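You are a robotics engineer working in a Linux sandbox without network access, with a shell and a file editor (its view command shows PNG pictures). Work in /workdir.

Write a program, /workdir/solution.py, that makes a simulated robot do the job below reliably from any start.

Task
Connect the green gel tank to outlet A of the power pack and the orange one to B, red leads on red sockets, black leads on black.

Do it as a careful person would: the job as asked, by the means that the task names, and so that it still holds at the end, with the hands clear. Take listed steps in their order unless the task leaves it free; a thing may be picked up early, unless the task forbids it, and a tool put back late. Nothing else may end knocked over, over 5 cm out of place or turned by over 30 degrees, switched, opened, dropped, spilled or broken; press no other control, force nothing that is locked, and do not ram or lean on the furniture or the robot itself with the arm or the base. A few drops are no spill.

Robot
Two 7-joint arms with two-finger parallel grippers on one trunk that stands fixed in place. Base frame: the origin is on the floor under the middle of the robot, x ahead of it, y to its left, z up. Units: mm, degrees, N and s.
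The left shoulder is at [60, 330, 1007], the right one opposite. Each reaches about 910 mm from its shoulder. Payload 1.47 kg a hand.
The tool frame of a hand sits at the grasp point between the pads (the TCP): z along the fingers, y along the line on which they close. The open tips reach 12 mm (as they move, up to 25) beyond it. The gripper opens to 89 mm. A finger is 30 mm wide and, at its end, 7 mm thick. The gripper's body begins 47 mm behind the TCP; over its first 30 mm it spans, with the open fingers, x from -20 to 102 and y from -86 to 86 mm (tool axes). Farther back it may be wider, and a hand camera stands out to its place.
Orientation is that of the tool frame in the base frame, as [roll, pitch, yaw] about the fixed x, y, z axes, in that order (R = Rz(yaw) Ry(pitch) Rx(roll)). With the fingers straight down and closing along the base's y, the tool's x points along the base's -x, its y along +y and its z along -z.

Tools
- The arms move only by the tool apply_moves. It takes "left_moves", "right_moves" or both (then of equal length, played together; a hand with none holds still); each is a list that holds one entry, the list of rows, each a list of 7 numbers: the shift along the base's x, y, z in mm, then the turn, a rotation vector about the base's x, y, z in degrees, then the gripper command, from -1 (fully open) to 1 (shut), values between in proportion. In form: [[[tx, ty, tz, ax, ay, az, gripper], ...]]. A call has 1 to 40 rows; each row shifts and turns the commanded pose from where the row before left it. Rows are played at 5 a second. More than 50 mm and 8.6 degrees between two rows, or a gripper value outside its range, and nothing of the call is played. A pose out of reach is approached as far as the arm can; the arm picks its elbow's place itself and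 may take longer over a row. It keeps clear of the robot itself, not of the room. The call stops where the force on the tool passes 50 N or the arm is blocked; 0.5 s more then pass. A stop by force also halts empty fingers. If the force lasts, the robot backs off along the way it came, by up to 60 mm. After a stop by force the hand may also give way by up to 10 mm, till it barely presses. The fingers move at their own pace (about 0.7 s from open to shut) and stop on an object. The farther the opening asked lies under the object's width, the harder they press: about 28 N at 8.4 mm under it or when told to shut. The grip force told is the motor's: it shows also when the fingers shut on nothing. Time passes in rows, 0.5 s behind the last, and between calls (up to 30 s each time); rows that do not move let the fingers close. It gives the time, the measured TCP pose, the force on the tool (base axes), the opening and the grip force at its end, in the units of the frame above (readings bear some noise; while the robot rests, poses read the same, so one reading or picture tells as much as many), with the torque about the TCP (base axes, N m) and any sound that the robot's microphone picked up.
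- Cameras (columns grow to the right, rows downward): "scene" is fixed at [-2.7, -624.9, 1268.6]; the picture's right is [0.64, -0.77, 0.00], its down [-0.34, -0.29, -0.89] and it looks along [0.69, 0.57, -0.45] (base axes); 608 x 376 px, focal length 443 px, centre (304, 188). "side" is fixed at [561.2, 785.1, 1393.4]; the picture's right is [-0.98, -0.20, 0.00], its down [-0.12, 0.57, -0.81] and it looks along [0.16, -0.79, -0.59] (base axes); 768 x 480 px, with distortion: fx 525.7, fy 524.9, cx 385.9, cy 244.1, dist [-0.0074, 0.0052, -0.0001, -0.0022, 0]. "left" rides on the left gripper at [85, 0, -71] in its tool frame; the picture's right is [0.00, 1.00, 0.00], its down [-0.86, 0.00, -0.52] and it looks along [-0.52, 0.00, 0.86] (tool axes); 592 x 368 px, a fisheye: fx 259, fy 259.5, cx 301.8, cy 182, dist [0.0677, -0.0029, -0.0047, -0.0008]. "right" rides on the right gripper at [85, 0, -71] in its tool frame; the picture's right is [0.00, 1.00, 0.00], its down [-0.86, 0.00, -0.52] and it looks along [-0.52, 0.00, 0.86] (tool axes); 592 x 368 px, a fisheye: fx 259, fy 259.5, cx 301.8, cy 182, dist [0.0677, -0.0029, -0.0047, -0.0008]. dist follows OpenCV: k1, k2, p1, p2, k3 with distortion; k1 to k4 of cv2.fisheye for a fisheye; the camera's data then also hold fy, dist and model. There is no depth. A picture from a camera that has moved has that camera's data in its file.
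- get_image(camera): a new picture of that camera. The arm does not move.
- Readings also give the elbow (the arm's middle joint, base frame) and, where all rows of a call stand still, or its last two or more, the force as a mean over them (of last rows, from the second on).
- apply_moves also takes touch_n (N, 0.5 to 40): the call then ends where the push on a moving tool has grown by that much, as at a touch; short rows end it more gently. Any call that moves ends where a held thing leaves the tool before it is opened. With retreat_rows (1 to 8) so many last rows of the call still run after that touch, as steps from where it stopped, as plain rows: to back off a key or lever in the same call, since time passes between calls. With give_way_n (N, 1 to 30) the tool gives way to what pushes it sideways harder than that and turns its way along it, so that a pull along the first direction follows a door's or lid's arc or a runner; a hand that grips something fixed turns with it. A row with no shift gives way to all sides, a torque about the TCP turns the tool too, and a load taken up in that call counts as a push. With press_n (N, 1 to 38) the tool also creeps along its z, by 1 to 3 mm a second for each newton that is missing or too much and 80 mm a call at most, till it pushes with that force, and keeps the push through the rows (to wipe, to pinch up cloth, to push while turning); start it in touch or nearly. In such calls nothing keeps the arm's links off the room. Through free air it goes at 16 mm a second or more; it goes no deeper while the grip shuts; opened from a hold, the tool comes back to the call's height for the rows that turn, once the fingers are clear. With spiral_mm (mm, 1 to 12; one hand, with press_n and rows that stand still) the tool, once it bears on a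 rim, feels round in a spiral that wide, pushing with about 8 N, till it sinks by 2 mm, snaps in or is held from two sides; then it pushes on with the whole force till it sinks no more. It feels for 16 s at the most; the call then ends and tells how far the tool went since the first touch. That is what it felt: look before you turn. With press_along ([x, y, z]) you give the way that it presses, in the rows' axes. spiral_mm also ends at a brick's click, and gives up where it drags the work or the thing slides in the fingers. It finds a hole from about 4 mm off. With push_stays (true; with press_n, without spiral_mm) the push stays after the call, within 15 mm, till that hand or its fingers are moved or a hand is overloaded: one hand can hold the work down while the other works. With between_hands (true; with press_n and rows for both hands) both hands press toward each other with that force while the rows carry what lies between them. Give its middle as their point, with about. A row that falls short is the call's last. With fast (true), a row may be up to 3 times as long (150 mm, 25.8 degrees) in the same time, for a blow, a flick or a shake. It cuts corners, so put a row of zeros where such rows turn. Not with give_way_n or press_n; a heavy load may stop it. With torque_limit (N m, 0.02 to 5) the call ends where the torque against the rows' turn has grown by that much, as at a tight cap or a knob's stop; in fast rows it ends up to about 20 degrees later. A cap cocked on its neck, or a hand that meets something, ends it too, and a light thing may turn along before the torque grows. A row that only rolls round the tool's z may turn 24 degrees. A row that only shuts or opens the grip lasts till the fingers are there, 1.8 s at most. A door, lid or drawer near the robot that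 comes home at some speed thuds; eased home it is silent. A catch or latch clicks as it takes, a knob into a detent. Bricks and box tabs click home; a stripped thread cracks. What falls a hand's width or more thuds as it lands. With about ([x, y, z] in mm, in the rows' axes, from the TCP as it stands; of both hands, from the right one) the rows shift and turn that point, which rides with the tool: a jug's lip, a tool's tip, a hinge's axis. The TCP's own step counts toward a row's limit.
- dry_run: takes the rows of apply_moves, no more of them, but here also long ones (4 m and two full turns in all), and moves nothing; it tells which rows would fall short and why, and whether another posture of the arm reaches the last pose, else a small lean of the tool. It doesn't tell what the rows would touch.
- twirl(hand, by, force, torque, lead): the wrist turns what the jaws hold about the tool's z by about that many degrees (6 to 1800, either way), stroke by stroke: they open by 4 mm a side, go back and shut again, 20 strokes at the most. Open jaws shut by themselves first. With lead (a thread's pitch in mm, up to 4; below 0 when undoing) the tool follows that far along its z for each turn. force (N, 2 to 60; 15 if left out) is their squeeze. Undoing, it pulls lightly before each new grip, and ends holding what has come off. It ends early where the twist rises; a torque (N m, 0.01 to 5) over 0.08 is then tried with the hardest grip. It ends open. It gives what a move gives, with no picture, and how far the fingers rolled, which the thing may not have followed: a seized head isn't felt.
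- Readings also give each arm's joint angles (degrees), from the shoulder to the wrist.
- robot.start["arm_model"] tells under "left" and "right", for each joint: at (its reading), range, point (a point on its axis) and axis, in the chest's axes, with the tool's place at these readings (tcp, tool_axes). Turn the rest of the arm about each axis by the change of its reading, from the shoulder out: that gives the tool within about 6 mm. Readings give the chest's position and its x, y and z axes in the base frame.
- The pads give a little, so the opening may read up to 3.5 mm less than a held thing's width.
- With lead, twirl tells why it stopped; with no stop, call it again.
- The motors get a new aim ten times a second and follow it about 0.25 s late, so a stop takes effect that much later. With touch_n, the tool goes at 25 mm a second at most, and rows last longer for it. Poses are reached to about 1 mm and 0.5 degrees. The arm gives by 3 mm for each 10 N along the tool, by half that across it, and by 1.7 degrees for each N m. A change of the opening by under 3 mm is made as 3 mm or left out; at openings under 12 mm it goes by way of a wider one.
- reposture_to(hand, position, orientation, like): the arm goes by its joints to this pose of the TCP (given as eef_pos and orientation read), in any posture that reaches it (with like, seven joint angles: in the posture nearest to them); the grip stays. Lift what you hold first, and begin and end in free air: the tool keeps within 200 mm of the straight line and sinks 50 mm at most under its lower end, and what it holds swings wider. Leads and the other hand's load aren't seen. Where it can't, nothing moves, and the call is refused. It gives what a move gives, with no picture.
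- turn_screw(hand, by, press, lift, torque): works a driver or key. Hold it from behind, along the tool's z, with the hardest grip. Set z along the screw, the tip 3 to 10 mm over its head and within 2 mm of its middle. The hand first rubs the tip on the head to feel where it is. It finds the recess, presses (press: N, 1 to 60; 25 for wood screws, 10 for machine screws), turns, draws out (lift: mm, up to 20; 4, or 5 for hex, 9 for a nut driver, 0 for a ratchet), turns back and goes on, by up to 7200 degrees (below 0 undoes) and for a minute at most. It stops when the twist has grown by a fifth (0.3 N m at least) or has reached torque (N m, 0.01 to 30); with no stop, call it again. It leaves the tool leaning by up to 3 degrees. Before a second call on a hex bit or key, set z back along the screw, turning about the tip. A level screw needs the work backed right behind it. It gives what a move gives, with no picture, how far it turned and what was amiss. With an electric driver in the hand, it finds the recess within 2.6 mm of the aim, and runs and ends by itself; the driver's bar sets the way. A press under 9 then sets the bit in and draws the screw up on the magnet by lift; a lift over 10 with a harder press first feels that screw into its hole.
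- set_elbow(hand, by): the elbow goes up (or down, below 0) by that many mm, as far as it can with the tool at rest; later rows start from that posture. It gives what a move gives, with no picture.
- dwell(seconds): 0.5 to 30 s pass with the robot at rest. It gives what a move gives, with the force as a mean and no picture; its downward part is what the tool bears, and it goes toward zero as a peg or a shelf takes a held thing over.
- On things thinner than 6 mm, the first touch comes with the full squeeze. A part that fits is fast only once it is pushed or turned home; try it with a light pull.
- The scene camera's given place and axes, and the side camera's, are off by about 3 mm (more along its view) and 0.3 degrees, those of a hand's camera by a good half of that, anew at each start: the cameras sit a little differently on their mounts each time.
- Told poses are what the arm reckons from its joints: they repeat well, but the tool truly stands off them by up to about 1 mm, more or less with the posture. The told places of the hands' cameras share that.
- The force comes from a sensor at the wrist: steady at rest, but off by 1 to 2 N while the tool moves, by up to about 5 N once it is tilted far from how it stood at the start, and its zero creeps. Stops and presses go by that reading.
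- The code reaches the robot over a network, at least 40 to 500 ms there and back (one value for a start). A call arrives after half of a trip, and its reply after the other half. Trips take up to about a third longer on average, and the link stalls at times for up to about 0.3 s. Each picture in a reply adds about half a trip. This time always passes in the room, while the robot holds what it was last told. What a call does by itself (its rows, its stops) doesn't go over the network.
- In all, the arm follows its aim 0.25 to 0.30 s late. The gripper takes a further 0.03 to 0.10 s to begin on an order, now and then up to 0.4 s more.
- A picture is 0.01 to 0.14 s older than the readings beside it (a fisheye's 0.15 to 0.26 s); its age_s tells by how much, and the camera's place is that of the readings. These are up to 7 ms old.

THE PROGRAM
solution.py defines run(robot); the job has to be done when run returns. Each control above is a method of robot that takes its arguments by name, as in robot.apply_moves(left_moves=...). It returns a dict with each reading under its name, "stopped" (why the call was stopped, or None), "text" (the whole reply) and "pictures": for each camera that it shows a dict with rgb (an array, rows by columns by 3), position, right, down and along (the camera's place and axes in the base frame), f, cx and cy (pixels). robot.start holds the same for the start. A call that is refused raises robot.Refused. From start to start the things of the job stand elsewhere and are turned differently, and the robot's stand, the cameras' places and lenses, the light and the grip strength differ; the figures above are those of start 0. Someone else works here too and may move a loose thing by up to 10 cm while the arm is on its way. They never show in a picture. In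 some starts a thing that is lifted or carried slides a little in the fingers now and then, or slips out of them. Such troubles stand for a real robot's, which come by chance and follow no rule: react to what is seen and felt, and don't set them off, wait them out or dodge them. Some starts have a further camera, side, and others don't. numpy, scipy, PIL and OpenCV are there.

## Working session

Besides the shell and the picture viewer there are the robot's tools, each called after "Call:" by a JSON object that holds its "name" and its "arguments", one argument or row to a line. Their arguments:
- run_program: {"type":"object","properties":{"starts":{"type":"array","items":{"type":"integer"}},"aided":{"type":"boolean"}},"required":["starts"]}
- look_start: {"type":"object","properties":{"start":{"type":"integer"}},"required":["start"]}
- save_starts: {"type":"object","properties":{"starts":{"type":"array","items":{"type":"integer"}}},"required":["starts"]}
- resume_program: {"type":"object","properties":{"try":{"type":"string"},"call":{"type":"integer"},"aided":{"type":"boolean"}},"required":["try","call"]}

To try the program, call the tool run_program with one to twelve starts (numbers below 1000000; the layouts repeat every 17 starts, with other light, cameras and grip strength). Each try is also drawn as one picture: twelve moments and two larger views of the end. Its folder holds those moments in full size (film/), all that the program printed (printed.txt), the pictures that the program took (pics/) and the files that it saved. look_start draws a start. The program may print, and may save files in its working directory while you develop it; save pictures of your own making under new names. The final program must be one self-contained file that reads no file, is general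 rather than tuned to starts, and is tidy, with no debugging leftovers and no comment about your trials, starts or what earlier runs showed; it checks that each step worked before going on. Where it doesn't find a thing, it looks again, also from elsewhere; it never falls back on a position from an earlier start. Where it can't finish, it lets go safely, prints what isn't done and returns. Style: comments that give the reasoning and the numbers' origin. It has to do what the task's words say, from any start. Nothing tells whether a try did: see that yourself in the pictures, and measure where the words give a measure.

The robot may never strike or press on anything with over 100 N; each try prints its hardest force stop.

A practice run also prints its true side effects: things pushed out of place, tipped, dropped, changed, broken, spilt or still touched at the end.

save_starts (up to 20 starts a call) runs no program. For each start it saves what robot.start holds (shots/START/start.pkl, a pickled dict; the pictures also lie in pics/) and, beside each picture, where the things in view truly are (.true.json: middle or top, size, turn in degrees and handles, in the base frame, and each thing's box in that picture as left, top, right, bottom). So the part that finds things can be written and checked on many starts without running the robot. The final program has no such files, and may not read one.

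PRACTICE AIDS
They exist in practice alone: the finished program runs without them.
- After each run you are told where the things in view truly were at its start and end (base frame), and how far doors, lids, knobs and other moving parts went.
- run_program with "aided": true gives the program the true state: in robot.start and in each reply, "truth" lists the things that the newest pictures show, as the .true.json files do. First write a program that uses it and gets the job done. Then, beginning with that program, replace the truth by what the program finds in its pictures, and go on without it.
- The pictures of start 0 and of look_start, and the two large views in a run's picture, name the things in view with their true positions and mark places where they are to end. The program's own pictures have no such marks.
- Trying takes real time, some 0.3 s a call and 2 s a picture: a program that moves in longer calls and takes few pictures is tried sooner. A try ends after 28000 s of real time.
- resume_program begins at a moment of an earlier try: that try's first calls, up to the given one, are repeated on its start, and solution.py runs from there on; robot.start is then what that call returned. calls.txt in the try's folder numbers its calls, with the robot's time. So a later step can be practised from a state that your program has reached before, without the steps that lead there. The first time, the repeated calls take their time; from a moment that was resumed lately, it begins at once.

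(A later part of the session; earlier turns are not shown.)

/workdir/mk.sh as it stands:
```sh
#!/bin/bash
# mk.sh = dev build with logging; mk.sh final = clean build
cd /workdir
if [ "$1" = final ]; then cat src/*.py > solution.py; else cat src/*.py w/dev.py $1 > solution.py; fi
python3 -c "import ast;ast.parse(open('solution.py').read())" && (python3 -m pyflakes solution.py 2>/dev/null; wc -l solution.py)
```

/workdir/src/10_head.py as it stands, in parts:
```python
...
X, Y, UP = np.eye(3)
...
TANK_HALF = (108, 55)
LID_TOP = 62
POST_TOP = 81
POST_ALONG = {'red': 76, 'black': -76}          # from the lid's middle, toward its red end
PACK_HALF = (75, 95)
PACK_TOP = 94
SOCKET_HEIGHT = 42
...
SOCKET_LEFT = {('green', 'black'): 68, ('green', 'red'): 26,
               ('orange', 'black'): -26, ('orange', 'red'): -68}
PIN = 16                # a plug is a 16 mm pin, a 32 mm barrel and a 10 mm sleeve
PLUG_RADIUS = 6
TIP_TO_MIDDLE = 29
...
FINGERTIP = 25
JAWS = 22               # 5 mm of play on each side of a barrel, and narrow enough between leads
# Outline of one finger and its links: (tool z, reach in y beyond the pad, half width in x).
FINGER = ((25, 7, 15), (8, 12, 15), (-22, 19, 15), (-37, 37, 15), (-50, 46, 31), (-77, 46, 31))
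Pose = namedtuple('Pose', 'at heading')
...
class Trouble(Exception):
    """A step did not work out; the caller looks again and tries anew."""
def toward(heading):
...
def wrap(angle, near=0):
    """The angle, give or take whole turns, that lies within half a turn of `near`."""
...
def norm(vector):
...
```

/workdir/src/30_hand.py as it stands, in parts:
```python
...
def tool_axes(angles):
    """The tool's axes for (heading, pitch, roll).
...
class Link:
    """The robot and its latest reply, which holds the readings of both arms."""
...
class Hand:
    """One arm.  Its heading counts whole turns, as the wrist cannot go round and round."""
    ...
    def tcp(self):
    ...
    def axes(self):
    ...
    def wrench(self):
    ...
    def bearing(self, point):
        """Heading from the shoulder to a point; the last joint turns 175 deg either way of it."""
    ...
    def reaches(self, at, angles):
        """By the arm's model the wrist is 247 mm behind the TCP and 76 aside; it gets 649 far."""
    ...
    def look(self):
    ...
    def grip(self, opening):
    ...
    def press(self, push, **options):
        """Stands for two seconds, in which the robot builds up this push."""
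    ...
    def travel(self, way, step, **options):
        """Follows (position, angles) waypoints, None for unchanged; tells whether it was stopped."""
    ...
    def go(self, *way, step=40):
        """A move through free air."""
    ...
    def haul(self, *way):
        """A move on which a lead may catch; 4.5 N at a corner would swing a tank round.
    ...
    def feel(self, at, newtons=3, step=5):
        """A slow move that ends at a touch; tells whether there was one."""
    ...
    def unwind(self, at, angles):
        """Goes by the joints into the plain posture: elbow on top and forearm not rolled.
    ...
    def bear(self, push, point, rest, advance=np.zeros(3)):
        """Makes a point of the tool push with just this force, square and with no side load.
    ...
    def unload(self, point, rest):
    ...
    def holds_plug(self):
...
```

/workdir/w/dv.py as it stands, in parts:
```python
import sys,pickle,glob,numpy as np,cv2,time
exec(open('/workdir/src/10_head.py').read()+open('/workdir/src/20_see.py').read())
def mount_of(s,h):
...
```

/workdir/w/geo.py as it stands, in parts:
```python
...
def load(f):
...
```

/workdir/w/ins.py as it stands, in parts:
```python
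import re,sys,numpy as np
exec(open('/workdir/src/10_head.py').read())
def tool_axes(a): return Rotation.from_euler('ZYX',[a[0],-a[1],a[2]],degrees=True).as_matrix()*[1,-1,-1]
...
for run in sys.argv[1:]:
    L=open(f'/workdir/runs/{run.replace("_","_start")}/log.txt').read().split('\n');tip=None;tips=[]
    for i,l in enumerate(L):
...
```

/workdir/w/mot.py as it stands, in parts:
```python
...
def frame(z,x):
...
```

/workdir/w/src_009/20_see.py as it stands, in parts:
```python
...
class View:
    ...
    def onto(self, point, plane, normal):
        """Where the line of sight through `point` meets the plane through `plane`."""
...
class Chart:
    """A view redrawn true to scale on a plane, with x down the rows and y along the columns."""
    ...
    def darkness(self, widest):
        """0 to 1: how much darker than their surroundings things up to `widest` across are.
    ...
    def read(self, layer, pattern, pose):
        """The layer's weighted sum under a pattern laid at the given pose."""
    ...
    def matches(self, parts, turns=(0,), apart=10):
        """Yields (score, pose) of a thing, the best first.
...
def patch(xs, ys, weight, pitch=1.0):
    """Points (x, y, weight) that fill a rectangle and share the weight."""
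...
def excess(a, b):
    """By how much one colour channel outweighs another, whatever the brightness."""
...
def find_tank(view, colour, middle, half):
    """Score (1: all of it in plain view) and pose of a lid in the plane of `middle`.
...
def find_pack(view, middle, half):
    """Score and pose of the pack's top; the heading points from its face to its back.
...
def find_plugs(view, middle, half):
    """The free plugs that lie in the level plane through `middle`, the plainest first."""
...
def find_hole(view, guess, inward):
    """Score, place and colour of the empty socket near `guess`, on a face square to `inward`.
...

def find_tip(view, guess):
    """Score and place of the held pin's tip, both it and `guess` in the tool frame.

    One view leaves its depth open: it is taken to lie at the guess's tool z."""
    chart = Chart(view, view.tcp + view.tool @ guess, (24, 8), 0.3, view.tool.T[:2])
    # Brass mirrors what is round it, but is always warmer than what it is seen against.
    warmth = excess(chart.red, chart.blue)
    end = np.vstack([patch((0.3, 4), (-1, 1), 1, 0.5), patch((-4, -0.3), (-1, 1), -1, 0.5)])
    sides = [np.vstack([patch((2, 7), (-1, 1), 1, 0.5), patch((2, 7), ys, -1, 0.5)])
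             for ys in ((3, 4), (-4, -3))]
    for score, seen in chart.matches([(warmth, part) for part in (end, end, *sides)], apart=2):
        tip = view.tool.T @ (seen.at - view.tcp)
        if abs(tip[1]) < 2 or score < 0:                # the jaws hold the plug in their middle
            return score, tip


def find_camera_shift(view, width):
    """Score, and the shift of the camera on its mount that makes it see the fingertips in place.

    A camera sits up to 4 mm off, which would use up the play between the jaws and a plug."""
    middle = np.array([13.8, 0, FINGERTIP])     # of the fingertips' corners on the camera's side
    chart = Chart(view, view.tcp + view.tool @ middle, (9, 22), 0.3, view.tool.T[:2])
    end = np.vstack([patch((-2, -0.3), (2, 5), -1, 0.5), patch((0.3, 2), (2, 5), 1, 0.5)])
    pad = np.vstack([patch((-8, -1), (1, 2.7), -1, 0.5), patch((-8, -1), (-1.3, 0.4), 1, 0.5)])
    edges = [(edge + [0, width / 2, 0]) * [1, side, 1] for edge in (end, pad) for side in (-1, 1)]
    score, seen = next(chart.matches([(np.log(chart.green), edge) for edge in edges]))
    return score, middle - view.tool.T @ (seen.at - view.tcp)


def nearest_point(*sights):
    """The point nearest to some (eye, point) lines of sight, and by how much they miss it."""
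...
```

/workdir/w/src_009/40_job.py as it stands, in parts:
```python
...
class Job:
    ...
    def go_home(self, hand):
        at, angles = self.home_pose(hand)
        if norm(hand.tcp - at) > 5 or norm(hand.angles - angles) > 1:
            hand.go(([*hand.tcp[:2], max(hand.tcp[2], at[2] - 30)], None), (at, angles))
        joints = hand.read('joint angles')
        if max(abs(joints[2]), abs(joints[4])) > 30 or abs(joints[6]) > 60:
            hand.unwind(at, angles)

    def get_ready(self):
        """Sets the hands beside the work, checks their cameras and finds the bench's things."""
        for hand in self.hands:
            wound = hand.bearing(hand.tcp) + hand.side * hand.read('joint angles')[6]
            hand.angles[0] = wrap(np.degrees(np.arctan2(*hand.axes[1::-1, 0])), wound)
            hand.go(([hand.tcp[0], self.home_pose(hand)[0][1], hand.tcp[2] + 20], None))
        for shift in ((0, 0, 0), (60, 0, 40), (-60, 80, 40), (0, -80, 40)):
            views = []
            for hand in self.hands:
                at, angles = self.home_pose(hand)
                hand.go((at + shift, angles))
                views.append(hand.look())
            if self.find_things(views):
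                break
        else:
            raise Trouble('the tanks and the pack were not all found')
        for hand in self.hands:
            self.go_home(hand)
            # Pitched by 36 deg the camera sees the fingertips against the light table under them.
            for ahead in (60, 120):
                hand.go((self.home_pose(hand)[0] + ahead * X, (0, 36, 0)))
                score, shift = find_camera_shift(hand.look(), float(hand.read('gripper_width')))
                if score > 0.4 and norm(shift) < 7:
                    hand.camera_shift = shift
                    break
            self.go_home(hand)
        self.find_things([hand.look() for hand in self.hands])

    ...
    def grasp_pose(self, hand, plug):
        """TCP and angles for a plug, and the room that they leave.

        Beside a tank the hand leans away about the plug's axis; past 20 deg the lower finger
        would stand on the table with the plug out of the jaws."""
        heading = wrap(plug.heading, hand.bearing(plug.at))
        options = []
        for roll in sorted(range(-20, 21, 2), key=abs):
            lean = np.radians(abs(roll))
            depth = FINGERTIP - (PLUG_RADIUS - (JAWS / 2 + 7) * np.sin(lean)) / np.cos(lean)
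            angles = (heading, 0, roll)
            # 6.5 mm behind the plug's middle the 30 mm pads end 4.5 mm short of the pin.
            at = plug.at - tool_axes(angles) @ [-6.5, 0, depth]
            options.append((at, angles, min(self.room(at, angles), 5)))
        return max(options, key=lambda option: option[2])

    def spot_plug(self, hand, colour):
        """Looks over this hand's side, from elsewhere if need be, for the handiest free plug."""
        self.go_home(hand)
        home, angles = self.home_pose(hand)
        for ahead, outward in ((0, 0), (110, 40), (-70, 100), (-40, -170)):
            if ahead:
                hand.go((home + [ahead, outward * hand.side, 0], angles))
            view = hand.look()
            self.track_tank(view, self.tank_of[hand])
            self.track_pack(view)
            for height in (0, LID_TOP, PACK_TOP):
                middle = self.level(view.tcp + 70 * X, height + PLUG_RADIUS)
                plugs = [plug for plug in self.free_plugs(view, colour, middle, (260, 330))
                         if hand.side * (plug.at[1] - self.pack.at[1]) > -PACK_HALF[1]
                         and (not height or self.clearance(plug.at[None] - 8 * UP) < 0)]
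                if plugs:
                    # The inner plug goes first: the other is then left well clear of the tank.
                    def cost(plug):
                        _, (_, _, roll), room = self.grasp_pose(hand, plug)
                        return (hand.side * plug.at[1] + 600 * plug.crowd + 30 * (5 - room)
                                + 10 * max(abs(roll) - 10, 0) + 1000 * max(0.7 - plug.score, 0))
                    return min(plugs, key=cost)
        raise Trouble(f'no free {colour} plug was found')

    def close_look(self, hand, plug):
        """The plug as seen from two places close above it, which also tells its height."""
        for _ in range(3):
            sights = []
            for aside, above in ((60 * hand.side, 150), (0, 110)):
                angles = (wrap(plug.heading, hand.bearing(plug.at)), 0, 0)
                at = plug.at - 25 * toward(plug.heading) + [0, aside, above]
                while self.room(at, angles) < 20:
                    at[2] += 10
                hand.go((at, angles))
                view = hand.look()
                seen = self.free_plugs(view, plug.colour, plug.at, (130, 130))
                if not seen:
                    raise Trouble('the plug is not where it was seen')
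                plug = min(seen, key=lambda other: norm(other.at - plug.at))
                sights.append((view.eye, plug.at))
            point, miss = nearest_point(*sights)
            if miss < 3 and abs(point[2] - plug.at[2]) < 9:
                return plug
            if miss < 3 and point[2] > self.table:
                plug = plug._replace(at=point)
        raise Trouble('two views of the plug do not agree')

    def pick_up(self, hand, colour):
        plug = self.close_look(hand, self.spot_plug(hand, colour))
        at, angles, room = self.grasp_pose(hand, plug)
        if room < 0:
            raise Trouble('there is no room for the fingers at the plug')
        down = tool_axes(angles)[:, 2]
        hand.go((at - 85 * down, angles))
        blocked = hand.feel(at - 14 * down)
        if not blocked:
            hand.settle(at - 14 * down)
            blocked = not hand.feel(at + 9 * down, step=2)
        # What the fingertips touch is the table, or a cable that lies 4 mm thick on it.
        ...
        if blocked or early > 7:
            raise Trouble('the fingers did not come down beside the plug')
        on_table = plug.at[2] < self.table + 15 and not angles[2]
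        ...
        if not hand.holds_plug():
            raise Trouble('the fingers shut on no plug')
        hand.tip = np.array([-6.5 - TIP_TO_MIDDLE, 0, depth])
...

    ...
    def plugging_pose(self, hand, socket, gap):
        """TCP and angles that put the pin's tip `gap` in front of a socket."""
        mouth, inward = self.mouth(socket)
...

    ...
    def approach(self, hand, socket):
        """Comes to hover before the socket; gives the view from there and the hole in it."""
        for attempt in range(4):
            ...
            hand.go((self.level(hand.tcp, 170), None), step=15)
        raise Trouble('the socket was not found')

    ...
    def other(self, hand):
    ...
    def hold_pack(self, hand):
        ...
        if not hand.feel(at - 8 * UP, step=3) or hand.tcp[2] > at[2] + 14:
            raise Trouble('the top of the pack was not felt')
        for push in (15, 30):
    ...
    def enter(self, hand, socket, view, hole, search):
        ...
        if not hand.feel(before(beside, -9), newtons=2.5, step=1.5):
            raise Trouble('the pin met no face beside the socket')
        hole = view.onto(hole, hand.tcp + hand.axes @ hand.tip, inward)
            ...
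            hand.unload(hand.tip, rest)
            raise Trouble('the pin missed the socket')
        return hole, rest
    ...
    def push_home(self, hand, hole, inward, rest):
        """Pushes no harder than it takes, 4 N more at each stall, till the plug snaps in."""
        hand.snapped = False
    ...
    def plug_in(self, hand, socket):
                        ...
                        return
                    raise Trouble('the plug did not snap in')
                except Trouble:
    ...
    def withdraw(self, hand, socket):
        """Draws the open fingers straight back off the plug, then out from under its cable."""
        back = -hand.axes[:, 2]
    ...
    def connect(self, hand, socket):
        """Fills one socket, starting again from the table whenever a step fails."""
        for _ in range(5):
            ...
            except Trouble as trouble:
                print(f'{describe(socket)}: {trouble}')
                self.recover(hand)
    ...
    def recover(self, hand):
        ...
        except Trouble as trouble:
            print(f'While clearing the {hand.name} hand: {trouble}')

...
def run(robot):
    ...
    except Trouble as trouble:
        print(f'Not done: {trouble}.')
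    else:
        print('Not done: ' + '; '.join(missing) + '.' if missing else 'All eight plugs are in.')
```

View /workdir/w/m.png

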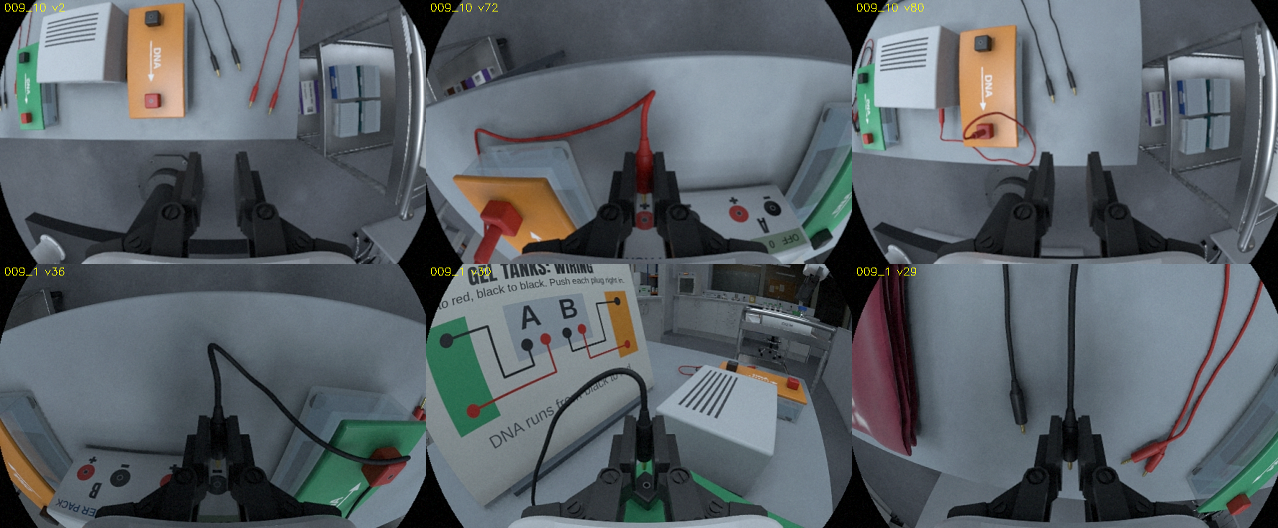

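```bash
cd /workdir && cat > src/40_bench.py <<'E'

# ------------------------------------------------------------------------------ where things are

Socket = namedtuple('Socket', 'tank colour on_pack')


def describe(socket):
    place = f'outlet {"AB"[socket.tank == "orange"]}' if socket.on_pack else f'the {socket.tank} tank'
    return f'{socket.colour} socket of {place}'


def box_distance(points, pose, half, top):
    """How far points lie outside a box that stands on the table; below zero inside."""
    along, across = toward(pose.heading), toward(pose.heading + 90)
    out = np.column_stack([np.abs((points - pose.at) @ along) - half[0],
                           np.abs((points - pose.at) @ across) - half[1], points[:, 2] - top])
    return np.linalg.norm(np.maximum(out, 0), axis=1) + np.minimum(out.max(axis=1), 0)


def gripper_points():
    """Points on the outside of the gripper, its jaws ready for a plug, in the tool frame."""
    points = [np.linspace(finger[k], finger[k + 4], 6)
              for finger in finger_points(JAWS) for k in range(len(finger) - 4)]
    points.append([(104, y, -69) for y in (-25, 25)] + [(-54, y, -84) for y in (-30, 30)])
    return np.vstack(points)            # the last are the camera and the box on the other side


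class Bench:
    """What is known of the table, the pack, the tanks and the plugs that are in."""

    GRIPPER = gripper_points()

    def __init__(self):
        self.table = None
        self.pack = None
        self.tanks = {}
        self.seated = set()

    def level(self, point, height):
        return np.array([point[0], point[1], self.table + height])

    def mouth(self, socket):
        """The middle of a socket's mouth, and the way into it."""
        if socket.on_pack:
            inward, left = toward(self.pack.heading), toward(self.pack.heading + 90)
            at = self.pack.at - PACK_HALF[0] * inward + SOCKET_LEFT[socket[:2]] * left
            return self.level(at, SOCKET_HEIGHT), inward
        tank = self.tanks[socket.tank]
        return self.level(tank.at + POST_ALONG[socket.colour] * toward(tank.heading), POST_TOP), -UP

    def clearance(self, points):
        """The least distance from these points to the pack, the tanks and the seated plugs."""
        boxes = [(self.pack, PACK_HALF, PACK_TOP)]
        for name, tank in self.tanks.items():
            boxes.append((tank, TANK_HALF, LID_TOP))
            for colour in POST_ALONG:
                post = Socket(name, colour, False)
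                boxes.append((Pose(self.mouth(post)[0], tank.heading), (13, 13),
                              POST_TOP + 45 * (post in self.seated)))
        for socket in self.seated:
            if socket.on_pack:
                at, inward = self.mouth(socket)
                boxes.append((Pose(at - 21 * inward, self.pack.heading), (21, 6), SOCKET_HEIGHT + 6))
        return min(box_distance(points, pose, half, self.table + top).min()
                   for pose, half, top in boxes)

    def room(self, at, angles):
        return self.clearance(at + self.GRIPPER @ tool_axes(angles).T)

    def survey(self, views):
        """Finds both tanks, the pack between them and the table's height in a view of each side.

        Gives the tanks' colours, or None."""
        def best_tank(view, names, heights):
            return max(((*find_tank(view, name, [*view.tcp[:2] + [80, 0], z], (280, 330)), name)
                        for name in names for z in heights), key=lambda found: found[0])

        # A lid has its true size only in a chart at its true height.
        lids = [best_tank(view, ('green', 'orange'), view.tcp[2] - np.arange(150, 330, 25))
                for view in views]
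        names = [name for _, _, name in lids]
        if min(score for score, _, _ in lids) < 0.4 or names[0] == names[1]:
            return None
        # The two views of the pack's top then give the height to a few millimetres.
        top = (lids[0][1].at + lids[1][1].at) / 2 + (PACK_TOP - LID_TOP) * UP
        for _ in range(2):
            packs = [find_pack(view, top, (220, 200)) for view in views]
            top, miss = nearest_point(*((view.eye, pack.at) for view, (_, pack) in zip(views, packs)))
        if min(score for score, _ in packs) < 0.17 or miss > 12:
            return None
        self.table = top[2] - PACK_TOP
        self.pack = Pose(top, np.mean([pack.heading for _, pack in packs]))
        for view, name in zip(views, names):
            self.tanks[name] = best_tank(view, [name], [self.table + LID_TOP])[1]
        return names

    def track_tank(self, view, name):
        """Follows a tank, which may have been moved by up to 10 cm; tells whether it was seen."""
        known = self.tanks[name]
        score, tank = find_tank(view, name, self.level(known.at, LID_TOP), (230, 180))
        if score > 0.4:
            self.tanks[name] = Pose(tank.at, known.heading + wrap(2 * (tank.heading - known.heading)) / 2)
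        return score > 0.4

    def track_pack(self, view):
        score, pack = find_pack(view, self.level(self.pack.at, PACK_TOP), (190, 200))
        if score > 0.17:
            self.pack = pack
        return score > 0.17

    def free_plugs(self, view, middle, half):
        """Plugs in a level plane, without those that would lie behind something solid."""
        return [plug for plug in find_plugs(view, middle, half)
                if self.clearance(np.linspace(plug.at, view.eye, 60)[1:]) > 0]

E
cat > src/50_worker.py <<'E'

# --------------------------------------------------------------------------------------- the job

class Worker:
    """A hand and its share of the job: the tank and the two leads on its side of the pack."""

    TANK_ROLL = 55      # the fingers point this far inward at a post, clear of the arm's line
    HOVER = 25          # from nearer than this the pin hides the socket's ring
    HEEL = np.array([-14, 0, FINGERTIP])        # the fingertips' lower edge when they lean

    def __init__(self, hand, bench):
        self.hand, self.bench = hand, bench
        self.outward = hand.side * Y
        self.tank_name = None
        self.helper = None
        self.failed_spots = []

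    @property
    def tank(self):
        return self.bench.tanks[self.tank_name]

    # --------------------------------------------------------------------------------- looking

    def home_pose(self):
        """Beside the pack and over the leads: from there the camera sees all of its side."""
        if self.bench.pack is None:
            return self.hand.chest + [540, 0, 30] + 320 * self.outward, (0, 20, 0)
        return self.bench.level(self.bench.pack.at - 120 * X + 320 * self.outward, 280), (0, 20, 0)

    def go_home(self):
        hand, (at, angles) = self.hand, self.home_pose()
        if norm(hand.tcp - at) > 5 or norm(hand.angles - angles) > 1:
            # Up first.  Far out the arm cannot rise straight, so it draws in as much as it must.
            above = np.array([*hand.tcp[:2], max(hand.tcp[2], at[2] - 50)])
            while not hand.reaches(above, hand.angles) and norm(above - at) > 30:
                above += (at - above) * [0.1, 0.1, 0]
            # Pitching down before rolling back keeps the tool off the forearm's line, where the
            # wrist would flip.
            lowered = (hand.angles[0], min(hand.angles[1], 40), hand.angles[2])
            try:
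                hand.go((above, None), ((2 * above + at) / 3, lowered), (at, angles))
            except Trouble:
                hand.unwind(at, angles)
        joints = hand.read('joint angles')
        if max(abs(joints[2]), abs(joints[4])) > 30 or abs(joints[6]) > 60:
            hand.unwind(at, angles)

    def check_camera(self):
        """Pitched by 36 deg the camera sees the fingertips against the light table under them."""
        hand = self.hand
        for ahead in (60, 120):
            hand.go((self.home_pose()[0] + ahead * X, (0, 36, 0)))
            score, shift = find_camera_shift(hand.look(), float(hand.read('gripper_width')))
            if score > 0.4 and norm(shift) < 7:
                hand.camera_shift = shift
                break
        self.go_home()

    def feel_height(self):
        """Takes the table's height from a touch on the pack's top, which is sure to be bare."""
        hand, bench = self.hand, self.bench
        self.watch_pack()
        at = bench.level(bench.pack.at - 40 * X + 55 * self.outward, PACK_TOP + FINGERTIP)
        hand.go((at + 90 * UP, (0, 0, 0)), (at + 25 * UP, None))
        if hand.feel(at - 12 * UP, step=2):
            bench.table += hand.tcp[2] - at[2]
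        self.go_home()

    def watch_pack(self):
        self.go_home()
        at, angles = self.home_pose()
        for nearer in (0, 70, 130):
            if nearer:
                self.hand.go((at + nearer * (X / 2 - self.outward), angles))
            if self.bench.track_pack(self.hand.look()):
                break

    def overviews(self):
        """Yields the free plugs on this side as seen from home, then from other places."""
        hand, bench = self.hand, self.bench
        self.go_home()
        home, angles = self.home_pose()
        for ahead, aside in ((0, 0), (90, 40), (-70, 100), (-40, -170)):
            if ahead:
                hand.go((home + ahead * X + aside * self.outward, angles))
            view = hand.look()
            bench.track_tank(view, self.tank_name)
            bench.track_pack(view)
            for height in (0, LID_TOP, PACK_TOP):
                middle = bench.level(view.tcp + 70 * X, height + PLUG_RADIUS)
                yield [plug for plug in bench.free_plugs(view, middle, (260, 330))
                       if (plug.at - bench.pack.at) @ self.outward > -PACK_HALF[1]
                       and (not height or bench.clearance(plug.at[None] - 8 * UP) < 0)]

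    def lead_order(self):
        """The lead next to the tank goes first, so that the other is not drawn across it."""
        plugs = [plug for plug in next(self.overviews()) if plug.score > 0.6]
        inner = min(plugs, key=lambda plug: plug.at @ self.outward, default=None)
        return ('black', 'red') if inner and inner.colour == 'black' else ('red', 'black')

    # ---------------------------------------------------------------------------- taking a plug

    def grasp_pose(self, plug):
        """TCP and angles for a plug, and the room that they leave.

        Beside a tank the hand leans away about the plug's axis; past 20 deg the lower finger
        would stand on the table with the plug out of the jaws."""
        heading = wrap(plug.heading, self.hand.bearing(plug.at))
        options = []
        for roll in sorted(range(-20, 21, 2), key=abs):
            lean = np.radians(abs(roll))
            depth = FINGERTIP - (PLUG_RADIUS - (SNUG / 2 + 7) * np.sin(lean)) / np.cos(lean)
            angles = (heading, 0, roll)
            at = plug.at - tool_axes(angles) @ [-GRIP_BACK, 0, depth]
            room = self.bench.room(at, angles) if self.hand.reaches(at, angles) else -9
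            options.append((at, angles, min(room, 4)))
        return max(options, key=lambda option: option[2])

    def failures_at(self, point):
        return sum(norm((point - spot)[:2]) < 15 for spot in self.failed_spots)

    def spot_plug(self, colour):
        """The handiest free plug.  Of two the inner one, which leaves the lead uncrossed."""
        def cost(plug):
            _, (_, _, roll), room = self.grasp_pose(plug)
            return (plug.at @ self.outward + 500 * plug.crowd + 30 * (4 - room)
                    + 10 * max(abs(roll) - 14, 0) + 1000 * max(0.7 - plug.score, 0)
                    + 120 * self.failures_at(plug.at))

        for plugs in self.overviews():
            plugs = [plug for plug in plugs if plug.colour == colour
                     and (plug.score > 0.7 or not self.failures_at(plug.at))]
            if plugs:
                return min(plugs, key=cost)
        raise Trouble(f'no free {colour} plug was found')

    def close_look(self, plug):
        """The plug as seen from two places close above it, which also tells its height."""
        hand, bench = self.hand, self.bench
        for _ in range(3):
            sights = []
            for aside, above in ((-60, 150), (0, 110)):
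                angles = (wrap(plug.heading, hand.bearing(plug.at)), 0, 0)
                at = plug.at - 25 * toward(plug.heading) + aside * toward(angles[0] + 90) + above * UP
                while not hand.reaches(at, angles):
                    at -= 10 * toward(hand.bearing(at))
                while bench.room(at, angles) < 20:
                    at[2] += 10
                hand.go((at, angles))
                view = hand.look()
                seen = [other for other in bench.free_plugs(view, plug.at, (130, 130))
                        if other.colour == plug.colour]
                if not seen:
                    raise Trouble('the plug is not where it was seen')
                plug = min(seen, key=lambda other: norm(other.at - plug.at) - 20 * other.score)
                sights.append((view.eye, plug.at))
            point, miss = nearest_point(*sights)
            if miss < 3 and abs(point[2] - plug.at[2]) < 8:
                return plug
            if miss < 3 and point[2] < bench.table:
                break
            if miss < 3:
                plug = plug._replace(at=point)
        raise Trouble('two views of the plug do not agree')

    def grasp(self, plug):
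        """Takes the plug and lifts it; tells whether it sits deep enough to be pushed."""
        hand = self.hand
        at, angles, room = self.grasp_pose(plug)
        if room < 0:
            raise Trouble('there is no room for the fingers at the plug')
        down = tool_axes(angles)[:, 2]
        hand.go((at - 75 * down, angles))
        # What the fingertips touch is the table, or a cable that lies 4 mm thick on it.
        if hand.feel(at - 14 * down) or not hand.feel(at + 8 * down, step=2) \
                or (at - hand.tcp) @ down > 7:
            raise Trouble('the fingers did not come down beside the plug')
        # With the jaws nearly shut, a finger that leans or stood on a cable may get lower.
        if (plug.at - hand.tcp) @ down > 21:
            hand.go((hand.tcp - 3 * down, None))
            hand.grip(SNUG)
            hand.feel(at + 6 * down, step=2)
        depth = (plug.at - hand.tcp) @ down + 0.5
        hand.grip(0)
        if not hand.holds_plug():
            raise Trouble('the fingers shut on no plug')
        hand.tip = np.array([-GRIP_BACK - TIP_TO_MIDDLE, 0, min(depth, FINGERTIP)])
        hand.go((hand.tcp - 45 * down, None), step=10)
        return self.see_tip(hand.look(), 9) and depth < FINGERTIP - 2

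    def see_tip(self, view, within):
        """Notes where the held pin's tip is; tells whether it was seen near its last place."""
        if not self.hand.holds_plug():
            raise Trouble('the plug has slipped out')
        score, tip = find_tip(view, self.hand.tip, within)
        if score > 0.12:
            self.hand.tip = tip
        return score > 0.12

    def pick_up(self, colour):
        plug = self.spot_plug(colour)
        try:
            plug = self.close_look(plug)
            if not self.grasp(plug):
                raise Trouble('the plug sits badly in the fingers')
        except Trouble:
            self.failed_spots.append(plug.at)
            raise

    def free_spot(self):
        """The barest place on the table in the strip beside the tank where the leads lie."""
        self.go_home()
        view = self.hand.look()
        self.bench.track_tank(view, self.tank_name)
        middle = self.bench.level(self.tank.at - 20 * X + (TANK_HALF[1] + 120) * self.outward, 0)
        chart = Chart(view, middle, (120, 100), 2)
        # Blurred and squared, a plug weighs much more than a cable.
        clutter = cv2.GaussianBlur(np.float32(chart.darkness(35) > 0.35), (0, 0), 2) ** 2
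        spots = [middle + [x, y, 0] for x in range(-40, 41, 20) for y in range(-30, 31, 15)]
        return min(spots, key=lambda spot: norm(spot - middle) / 2e4 + chart.read(
            clutter, patch((-45, 45), (-40, 40), 1, 2), Pose(spot, 0)))

    def put_down(self):
        """Lays the held plug down in the open, its cable's end turned half toward the tank."""
        hand, at = self.hand, self.free_spot() + FINGERTIP * UP
        hand.go((at + 110 * UP, (-30 * hand.side, 0, 0)), (at + 50 * UP, None), step=25)
        hand.feel(at - 5 * UP)
        hand.grip(JAWS)

    # -------------------------------------------------------------------------------- carrying

    def plugging_pose(self, socket, gap):
        """TCP and angles that put the pin's tip `gap` in front of a socket."""
        mouth, inward = self.bench.mouth(socket)
        if socket.on_pack:
            angles = (self.bench.pack.heading - 180 * self.hand.side, 0, 0)
        else:
            angles = (0, 90, -self.TANK_ROLL * self.hand.side)
        return mouth - gap * inward - tool_axes(angles) @ self.hand.tip, angles

    def carry_to_tank(self, socket):
        hand, (at, angles) = self.hand, self.plugging_pose(socket, 70)
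        lifted = self.bench.level(hand.tcp, max(hand.tcp[2] - self.bench.table, 140))
        beside = self.bench.level(at + 110 * self.outward, 180)
        # Rolling first keeps the tool off the forearm's line, where the wrist would flip.
        hand.go((lifted, None), ((lifted + beside) / 2, (0, 20, angles[2])),
                (beside, (0, 80, angles[2])), (at, angles), step=25)

    def carry_to_pack(self, socket):
        """The cable lies in a bight at the tank's far corner, and a low pull would draw it under
        the lid's rim.  So it is lifted from above that corner and crosses the tank hanging."""
        hand, level = self.hand, self.bench.level
        corner = self.tank.at + (TANK_HALF[0] + 10) * X + (TANK_HALF[1] + 60) * self.outward
        front = self.tank.at - 90 * X + (TANK_HALF[1] + 20) * self.outward
        # Pitched, the hand reaches 140 mm farther.  At 330 mm the 470 mm cable hangs free.
        hand.go((level(hand.tcp, max(hand.tcp[2] - self.bench.table, 150)), None),
                (level(corner, 170), (0, 40, 0)), step=25)
        hand.haul((level(corner, 330), None), (level(front, 330), None))
        hand.go((None, (0, 0, 0)))
        at, angles = self.plugging_pose(socket, 55)
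        hand.haul((level(front, 320), (angles[0] * 0.75, 0, 0)), (level(at, 190), angles))

    def approach(self, socket):
        """Comes to hover before the socket; gives the view from there and the hole in it."""
        hand, bench = self.hand, self.bench
        for attempt in range(3):
            if socket.on_pack:
                self.helper.watch_pack()
            elif attempt:
                at, angles = self.plugging_pose(socket, 60 + 25 * attempt)
                hand.go((at - (40 + 40 * attempt) * tool_axes(angles)[:, 2], angles), step=20)
                bench.track_tank(hand.look(), socket.tank)
            # At the pack the hand comes down farther out, so the slack falls before the face.
            at, angles = self.plugging_pose(socket, self.HOVER + 20 * socket.on_pack)
            hand.go(([*at[:2], hand.tcp[2]], angles), step=20)
            if not hand.feel(at, newtons=4, step=10):
                found = self.aim(socket, bench.mouth(socket)[0])
                if found:
                    return found
            hand.go((bench.level(hand.tcp, 170), None), step=15)
        raise Trouble('the socket was not found')

    def aim(self, socket, hole):
        """Hovers before a hole until it is seen straight ahead; gives that view and the hole."""
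        hand, inward = self.hand, self.bench.mouth(socket)[1]
        for _ in range(3):
            at = hole - self.HOVER * inward - tool_axes(hand.angles) @ hand.tip
            if norm(at - hand.tcp) > 2:
                hand.go((at, None), step=6)
            view = hand.look()
            self.see_tip(view, 6)
            score, seen, colour = find_hole(view, hole, inward)
            if score < 0.1 or colour != socket.colour:
                return None
            if norm(seen - hole) < 5:
                return view, seen
            hole = seen
        return None

    # ------------------------------------------------------------------------------ plugging in

    def hold_pack(self):
        """Presses the pack down and a little forward: alone it slides at 12 N, less than a plug takes.

        The hand leans back toward its own side, behind the middle, to leave room for the other."""
        hand, bench = self.hand, self.bench
        angles, back = (-55 * hand.side, 40, 0), toward(bench.pack.heading)
        at = bench.level(bench.pack.at + 20 * back, PACK_TOP) - tool_axes(angles) @ self.HEEL
        hand.opening = 0
        hand.go((at + 120 * UP, angles), (at + 30 * UP, None))
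        rest = hand.wrench
        if not hand.feel(at - 10 * UP, step=3):
            raise Trouble('the top of the pack was not felt')
        push = -35 * UP - 8 * back
        for share in (0.5, 1):
            hand.bear(share * push, self.HEEL, rest)
        hand.press(push, push_stays=True)

    def release_pack(self):
        hand = self.hand
        hand.opening = JAWS
        for _ in range(3):
            if not hand.travel([(self.bench.level(hand.tcp, 190), None)], 15):
                break
        self.go_home()

    def depth(self, hole, inward):
        return (self.hand.tcp + self.hand.axes @ self.hand.tip - hole) @ inward

    def enter(self, view, hole, inward):
        """Brings the pin 4 mm into its socket; gives the hole and the wrench in free air."""
        hand = self.hand
        square = tool_axes(hand.angles)

        def before(point, gap):
            return point - gap * inward - square @ hand.tip

        # A touch 6 mm beside the hole tells how far the face is, which one picture cannot.
        beside = hole + 6 * square[:, 1]
        hand.go((before(beside, 10), None), step=8)
        if not hand.feel(before(beside, -12), newtons=2.5, step=1.5):
            raise Trouble('the pin met no face beside the socket')
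        hole = view.onto(hole, hand.tcp + hand.axes @ hand.tip, inward)
        # The joints' play shows when they turn back, so the aim is trimmed on the way in.
        hand.go((before(beside, 4), None), (before(hole, 9), None), step=4)
        for gap in (5.5, 2.5):
            hand.go((before(hole, gap), None))
        rest = hand.wrench
        hand.feel(before(hole, -5), newtons=4, step=1.5)
        for push in (5, 7):
            if self.depth(hole, inward) < 3.5:
                hand.bear(push * inward, hand.tip, rest, inward)
        if self.depth(hole, inward) < 3.5:
            hand.press(8 * inward, spiral_mm=5)
            hand.bear(4 * inward, hand.tip, rest, inward)
        if self.depth(hole, inward) < 3.5:
            hand.unload(hand.tip, rest)
            raise Trouble('the pin missed the socket')
        return hole, rest

    def push_home(self, hole, inward, rest):
        """Pushes no harder than it takes, 4 N more at each stall, till the plug snaps in."""
        hand = self.hand
        hand.snapped = False
        push, advance, depth = 3, 2.5, self.depth(hole, inward)
        while not hand.snapped and push < 42 and depth < PIN + 3:
            if hand.bear(push * inward, hand.tip, rest, advance * inward):
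                break
            before, depth = depth, self.depth(hole, inward)
            if depth > before + 0.7 and (rest - hand.wrench)[:3] @ inward < push + 2:
                advance = 2.5
            else:
                push, advance = push + 4, 0.5
        hand.unload(hand.tip, rest)
        return hand.snapped

    def plug_in(self, socket):
        hand, inward = self.hand, self.bench.mouth(socket)[1]
        view, hole = self.approach(socket)
        for attempt in range(3):
            try:
                hole, rest = self.enter(view, hole, inward)
                try:
                    if socket.on_pack:
                        self.helper.hold_pack()
                    if self.push_home(hole, inward, rest):
                        self.bench.seated.add(socket)
                        hand.grip(JAWS)
                        return
                finally:
                    if socket.on_pack:
                        self.helper.release_pack()
                raise Trouble('the plug did not snap in')
            except Trouble:
                if socket in self.bench.seated:
                    raise
                hand.go((hand.tcp - (self.depth(hole, inward) + self.HOVER) * inward, None), step=4)
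                found = attempt < 2 and self.aim(socket, hole)
                if not found:
                    raise
                view, hole = found

    def withdraw(self, socket):
        """Draws the open fingers straight back off the plug, then out from under its cable."""
        hand, level = self.hand, self.bench.level
        back = -hand.axes[:, 2]
        hand.go((hand.tcp + 45 * back - 4 * self.bench.mouth(socket)[1], None), step=12)
        hand.haul((level(hand.tcp, 200) if socket.on_pack else level(hand.tcp + 80 * back, 170), None))
        self.go_home()

    def connect(self, socket):
        """Fills one socket, starting again from the table whenever a step fails."""
        self.failed_spots = []
        for _ in range(6):
            try:
                self.pick_up(socket.colour)
                (self.carry_to_pack if socket.on_pack else self.carry_to_tank)(socket)
                self.plug_in(socket)
                self.withdraw(socket)
            except Trouble as trouble:
                print(f'{describe(socket)}: {trouble}')
                self.recover()
            if socket in self.bench.seated:
                return

    def recover(self):
        hand = self.hand
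        try:
            if hand.holds_plug():
                self.put_down()
            hand.grip(JAWS)
            hand.go((hand.tcp - 50 * hand.axes[:, 2], None), step=15)
            self.go_home()
        except Trouble as trouble:
            print(f'While clearing the {hand.name} hand: {trouble}')

    def wire_tank(self):
        for colour in self.lead_order():
            post, outlet = (Socket(self.tank_name, colour, on_pack) for on_pack in (False, True))
            if post not in self.bench.seated:
                self.connect(post)
            if post in self.bench.seated and outlet not in self.bench.seated:
                self.connect(outlet)


def get_ready(workers, bench):
    """Sets the hands beside the work, checks their cameras and finds the bench's things."""
    def survey(shifts):
        for shift in shifts:
            for worker in workers:
                at, angles = worker.home_pose()
                worker.hand.go((at + shift, angles))
            names = bench.survey([worker.hand.look() for worker in workers])
            if names:
                for worker, name in zip(workers, names):
                    worker.tank_name = name
                return True
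        return False

    for worker in workers:
        x, _, z = worker.hand.tcp
        worker.hand.go(([x, worker.home_pose()[0][1], z + 20], None))
    if not survey(((0, 0, 0), (60, 0, 40), (-60, 80, 40), (0, -80, 40), (0, 80, 0))):
        raise Trouble('the tanks and the pack were not all found')
    for worker in workers:
        worker.check_camera()
    survey(((0, 0, 0), (-40, 0, 20)))
    min(workers, key=lambda worker: norm(worker.hand.shoulder - bench.pack.at)).feel_height()


def run(robot):
    link, bench = Link(robot), Bench()
    workers = [Worker(Hand(link, name), bench) for name in ('left', 'right')]
    workers[0].helper, workers[1].helper = workers[::-1]
    try:
        get_ready(workers, bench)
        for worker in sorted(workers, key=lambda worker: worker.tank_name):
            worker.wire_tank()
    except Trouble as trouble:
        print(f'Stopped: {trouble}.')
    missing = [describe(socket) for place in SOCKET_LEFT for on_pack in (False, True)
               if (socket := Socket(*place, on_pack)) not in bench.seated]
    print('Not done: ' + '; '.join(missing) + '.' if missing else 'All eight plugs are in.')
E
rm src/40_job.py
python3 - <<'E'
p='/workdir/src/10_head.py';s=open(p).read()
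s=s.replace('''# Outline of one''','''SNUG = 15               # the narrowest opening that does not yet touch a barrel
GRIP_BACK = 6.5         # this far behind a plug's middle the 30 mm pads end 4.5 mm short of the pin
# Outline of one''')
open(p,'w').write(s)
p='/workdir/src/20_see.py';s=open(p).read()
a=s.index('def find_tip');b=s.index('def find_camera_shift')
s=s[:a]+'''def find_tip(view, guess, within):
    """Score and place of the held pin's tip, both it and `guess` in the tool frame.

    One view leaves its depth open: it is taken to lie at the guess's tool z."""
    chart = Chart(view, view.tcp + view.tool @ guess, (within + 8, 7), 0.3, view.tool.T[:2])
    # Brass mirrors what is round it, but is warmer than the table, the pack and the green lid.
    warmth = excess(chart.red, chart.blue)
    end = np.vstack([patch((0.3, 4), (-1, 1), 1, 0.5), patch((-4, -0.3), (-1, 1), -1, 0.5)])
    sides = [np.vstack([patch((2, 7), (-1, 1), 1, 0.5), patch((2, 7), ys, -1, 0.5)])
             for ys in ((3, 4), (-4, -3))]
    for score, seen in chart.matches([(warmth, part) for part in (end, end, *sides)], apart=2):
        tip = view.tool.T @ (seen.at - view.tcp)
        # The jaws hold the plug in their middle, or beside a cable that they caught with it.
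        if abs(tip[1]) < 2.5 and abs(tip[0] - guess[0]) < within or score < 0:
            return score, tip


'''+s[b:]
open(p,'w').write(s)
E
cat > w/dev.py <<'E'


# ======== development logging (never in the final build) ========
import pickle as _pk, time as _time, traceback as _tb, base64 as _b64
np.set_printoptions(precision=1, suppress=True, linewidth=250)
_log = open('log.txt', 'w', buffering=1)
_S = {'n': 0, 'calls': 0, 'truth': None, 'depth': 0, 'views': [], 'states': {}, 'W': []}
def _f(x):
    if isinstance(x, (Hand,)): return x.name
    if isinstance(x, (Worker,)): return x.hand.name
    if isinstance(x, (Bench,)): return ''
    if isinstance(x, View): return 'v%d' % x.n
    if isinstance(x, (float, np.floating)): return '%.2f' % x
    if isinstance(x, np.ndarray): return str(x).replace('  ', ' ')
    if isinstance(x, (tuple, list)): return '(' + ' '.join(_f(y) for y in x) + ')'
    return str(x)
def _w(*a): _log.write(' ' * _S['depth'] + ' '.join(_f(x) for x in a) + '\n')
def _plain(x):
    if isinstance(x, (np.ndarray, np.generic)): return ('A', x.tolist())
    if isinstance(x, tuple) and hasattr(x, '_fields'): return ('N', type(x).__name__, [_plain(y) for y in x])
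    if isinstance(x, dict): return ('D', {k: _plain(v) for k, v in x.items()})
    if isinstance(x, (tuple, list, set)): return ('L', type(x).__name__, [_plain(y) for y in x])
    return ('V', x)
def _back(x):
    if x[0] == 'A': return np.array(x[1]) if isinstance(x[1], list) else x[1]
    if x[0] == 'N': return globals()[x[1]](*[_back(y) for y in x[2]])
    if x[0] == 'D': return {k: _back(v) for k, v in x[1].items()}
    if x[0] == 'L': return {'tuple': tuple, 'list': list, 'set': set}[x[1]](_back(y) for y in x[2])
    return x[1]
def _state(w):
    W = sorted([w, w.helper], key=lambda w: w.hand.name)
    keep = lambda o, skip: {k: v for k, v in vars(o).items() if k not in skip}
    _S['states'][_S['calls']] = _plain(dict(bench=keep(w.bench, ()), hands=[keep(w.hand, ('link',)) for w in W], workers=[keep(w, ('hand', 'bench', 'helper')) for w in W]))
    _pk.dump(_S['states'], open('states.pkl', 'wb'))
def _restore(robot, st):
    st = _back(st); link = Link(robot); bench = Bench(); vars(bench).update(st['bench']); W = []
    for h, w in zip(st['hands'], st['workers']):
        hand = Hand.__new__(Hand); vars(hand).update(h); hand.link = link
        k = Worker(hand, bench); vars(k).update(w); W.append(k)
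    W[0].helper, W[1].helper = W[::-1]
    return W, bench
def _wrap(owner, name, enter=False):
    fn = getattr(owner, name) if owner else globals()[name]
    def g(*a, **k):
        if enter:
            _w('>', name, *a, 'call', _S['calls']); _S['depth'] += 1
            if isinstance(a[0], Worker): _state(a[0])
        try:
            r = fn(*a, **k)
        except Exception as e:
            if not getattr(e, 'seen', 0):
                e.seen = 1; _w('!!', name, repr(e), 'at', _S['calls'], '' if isinstance(e, Trouble) else _tb.format_exc())
            raise
        finally:
            if enter: _S['depth'] -= 1
        if not enter: _w('=', name, *a, '->', r)
        elif r is not None: _w('<', name, r)
        return r
    if owner: setattr(owner, name, g)
    else: globals()[name] = g
for _n in [n for n in list(globals()) if n.startswith('find_')] + ['nearest_point']: _wrap(None, _n)
for _n in 'wire_tank connect pick_up spot_plug close_look grasp carry_to_tank carry_to_pack approach hold_pack release_pack enter push_home put_down withdraw recover feel_height lead_order tug regrip free_spot inspect rescue'.split():
    if hasattr(Worker, _n): _wrap(Worker, _n, True)
_wrap(Hand, 'unwind')
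_play, _look = Hand.play, Hand.look
def _p(self, steps, **o):
    r = _play(self, steps, **o); L = self.link.reply; ot = 'right' if self.name == 'left' else 'left'; F = np.array(L[ot + '_wrist_force'])
    _w('m%d' % _S['calls'], self.name[0], 't%.0f' % L['t'], len(steps), self.tcp, 'F', self.wrench[:3], 'w', '%.1f' % self.read('gripper_width'), *(['O', F, np.array(L[ot + '_eef_pos'])] if norm(F) > 12 else []), 'J', np.round(self.read('joint angles')).astype(int), *[k for k in o if k in ('spiral_mm', 'push_stays')], 'TOUCH' if 'changed by' in (L['stopped'] or '') else (L['stopped'] or '')[:120], L.get('heard') or '')
    return r
def _l(self):
    v = _look(self); _S['n'] += 1; v.n = _S['n']
    _S['views'].append(dict(n=v.n, hand=self.name, mount=self.mount, shift=self.camera_shift, width=float(self.read('gripper_width')), truth=_S['truth'], tip=self.tip, call=_S['calls']))
    _pk.dump(_S['views'], open('views.pkl', 'wb'))
    T = _S['truth'] or []
    _w('v%d' % v.n, self.name, *[(t['name'][0], np.array(t['centre']).astype(int), int(t['yaw']), int(t['tilt'])) for t in T if 'plug' in t['name'] and norm(t['centre'] - v.tcp) < 420])
    if self.holds_plug():
        P = [t for t in T if 'plug' in t['name']]
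        if P:
            t = min(P, key=lambda t: norm(t['centre'] - v.tcp)); _w('  held truth centre in tool', v.tool.T @ (t['centre'] - v.tcp), 'tilt', t['tilt'])
    return v
Hand.play, Hand.look = _p, _l
class _R:
    def __init__(s, r): s.r = r; s.start = r.start; s.Refused = r.Refused
    def __getattr__(s, n):
        def g(**k):
            _S['calls'] += 1; r = getattr(s.r, n)(**k)
            if n == 'get_image': _S['truth'] = r.pop('truth', None)
            else: r.pop('truth', None)
            return r
        return g
_run = run
def run(robot):
    t = _time.time()
    try: _run(_R(robot))
    except Exception: _w(_tb.format_exc()); print(_tb.format_exc()[-600:])
    _w('real', _time.time() - t)
E
cat > w/res.py <<'E'
# res.py RUN_START CALL 'python using W (workers), bench' -> dev build that goes on from that call's saved state
import sys,pickle,subprocess
st=pickle.load(open('/workdir/runs/'+sys.argv[1].replace('_','_start')+'/states.pkl','rb'))[int(sys.argv[2])]
code='\n'.join('    '+l for l in sys.argv[3].split('\n'))
open('/workdir/w/extra.py','w').write(f"\ndef _run(robot):\n    _S['calls'] = {sys.argv[2]}\n    W, bench = _restore(robot, {st!r})\n{code}\n")
subprocess.run(['/workdir/mk.sh','w/extra.py'])
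E
./mk.sh
```

```text
1207 solution.py
```

```bash
cd /workdir && cat > w/extra.py <<'E'

def _run(robot):
    link, bench = Link(robot), Bench()
    W = [Worker(Hand(link, name), bench) for name in ('left', 'right')]
    W[0].helper, W[1].helper = W[::-1]
    get_ready(W, bench); _w('table', bench.table)
    for w in W:
        w.hold_pack(); _w(link.reply['text'][:400])
        o = w.helper.hand
        o.go((o.tcp + [0, 0, -20], None)); o.bear(np.zeros(3), np.zeros(3), o.wrench); o.feel(o.tcp + [0, 0, 20])
        w.release_pack(); w.watch_pack()
E
./mk.sh w/extra.py
```

```text
1218 solution.py
```

Call:
{"name": "run_program", "arguments": {
  "starts": [1],
  "aided": true
}}

```text
start 1: the program ran to its end; ended at 109 s after 45 calls; force stops 0; side effects: none; picture: runs/010_start1/film.png
truly, at the start (base frame, mm): red lead middle [764.0, 190.0, 742.0]; red banana plug middle [613.0, 156.0, 746.0], turned -86.0 degrees; red banana plug middle [610.0, 201.0, 746.0], turned -86.0 degrees; black lead middle [811.0, 375.0, 742.0]; black banana plug middle [667.0, 317.0, 746.0], turned -76.0 degrees; black banana plug middle [657.0, 361.0, 746.0], turned -76.0 degrees; black lead middle [754.0, -416.0, 743.0]; black banana plug middle [600.0, -409.0, 746.0], turned -88.0 degrees; black banana plug middle [605.0, -451.0, 746.0], turned -78.0 degrees; red lead middle [814.0, -428.0, 745.0]; red banana plug middle [683.0, -505.0, 746.0], turned -55.0 degrees; red banana plug middle [706.0, -541.0, 746.0], turned -48.0 degrees; electrophoresis tank middle [678.0, 60.0, 780.0], turned 174.0 degrees; electrophoresis tank middle [676.0, -319.0, 780.0], turned -179.0 degrees; gel power pack middle [725.0, -131.0, 787.0], turned -91.0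 degrees
truly, at the end (base frame, mm): red lead middle [764.0, 190.0, 742.0]; red banana plug middle [613.0, 156.0, 746.0], turned -86.0 degrees; red banana plug middle [610.0, 201.0, 746.0], turned -86.0 degrees; black lead middle [811.0, 375.0, 742.0]; black banana plug middle [667.0, 317.0, 746.0], turned -76.0 degrees; black banana plug middle [657.0, 361.0, 746.0], turned -76.0 degrees; black lead middle [754.0, -416.0, 743.0]; black banana plug middle [600.0, -409.0, 746.0], turned -88.0 degrees; black banana plug middle [605.0, -451.0, 746.0], turned -78.0 degrees; red lead middle [814.0, -428.0, 745.0]; red banana plug middle [683.0, -505.0, 746.0], turned -55.0 degrees; red banana plug middle [706.0, -541.0, 746.0], turned -48.0 degrees; gel power pack middle [725.0, -131.0, 787.0], turned -91.0 degrees; electrophoresis tank middle [676.0, -319.0, 780.0], turned -179.0 degrees; electrophoresis tank middle [678.0, 60.0, 780.0], turned 174.0 degrees; wiring chart middle [971.0, -15.0, 891.0], turned -91.0 degrees
Traceback (most recent call last):
  File "solution.py", line 1205, in run
    try: _run(_R(robot))
         ~~~~^^^^^^^^^^^
  File "solution.py", line 1218, in _run
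    w.release_pack(); w.watch_pack()
    ~~~~~~~~~~~~~~^^
  File "solution.py", line 1160, in g
    r = fn(*a, **k)
  File "solution.py", line 951, in release_pack
    if not hand.travel([(self.bench.level(hand.tcp, 190), None)], 15):
           ~~~~~~~~~~~^^^^^^^^^^^^^^^^^^^^^^^^^^^^^^^^^^^^^^^^^^^^^^^
  File "solution.py", line 446, in travel
    raise Trouble('a pose is out of reach')
<run_path>.Trouble: a pose is out of reach
```

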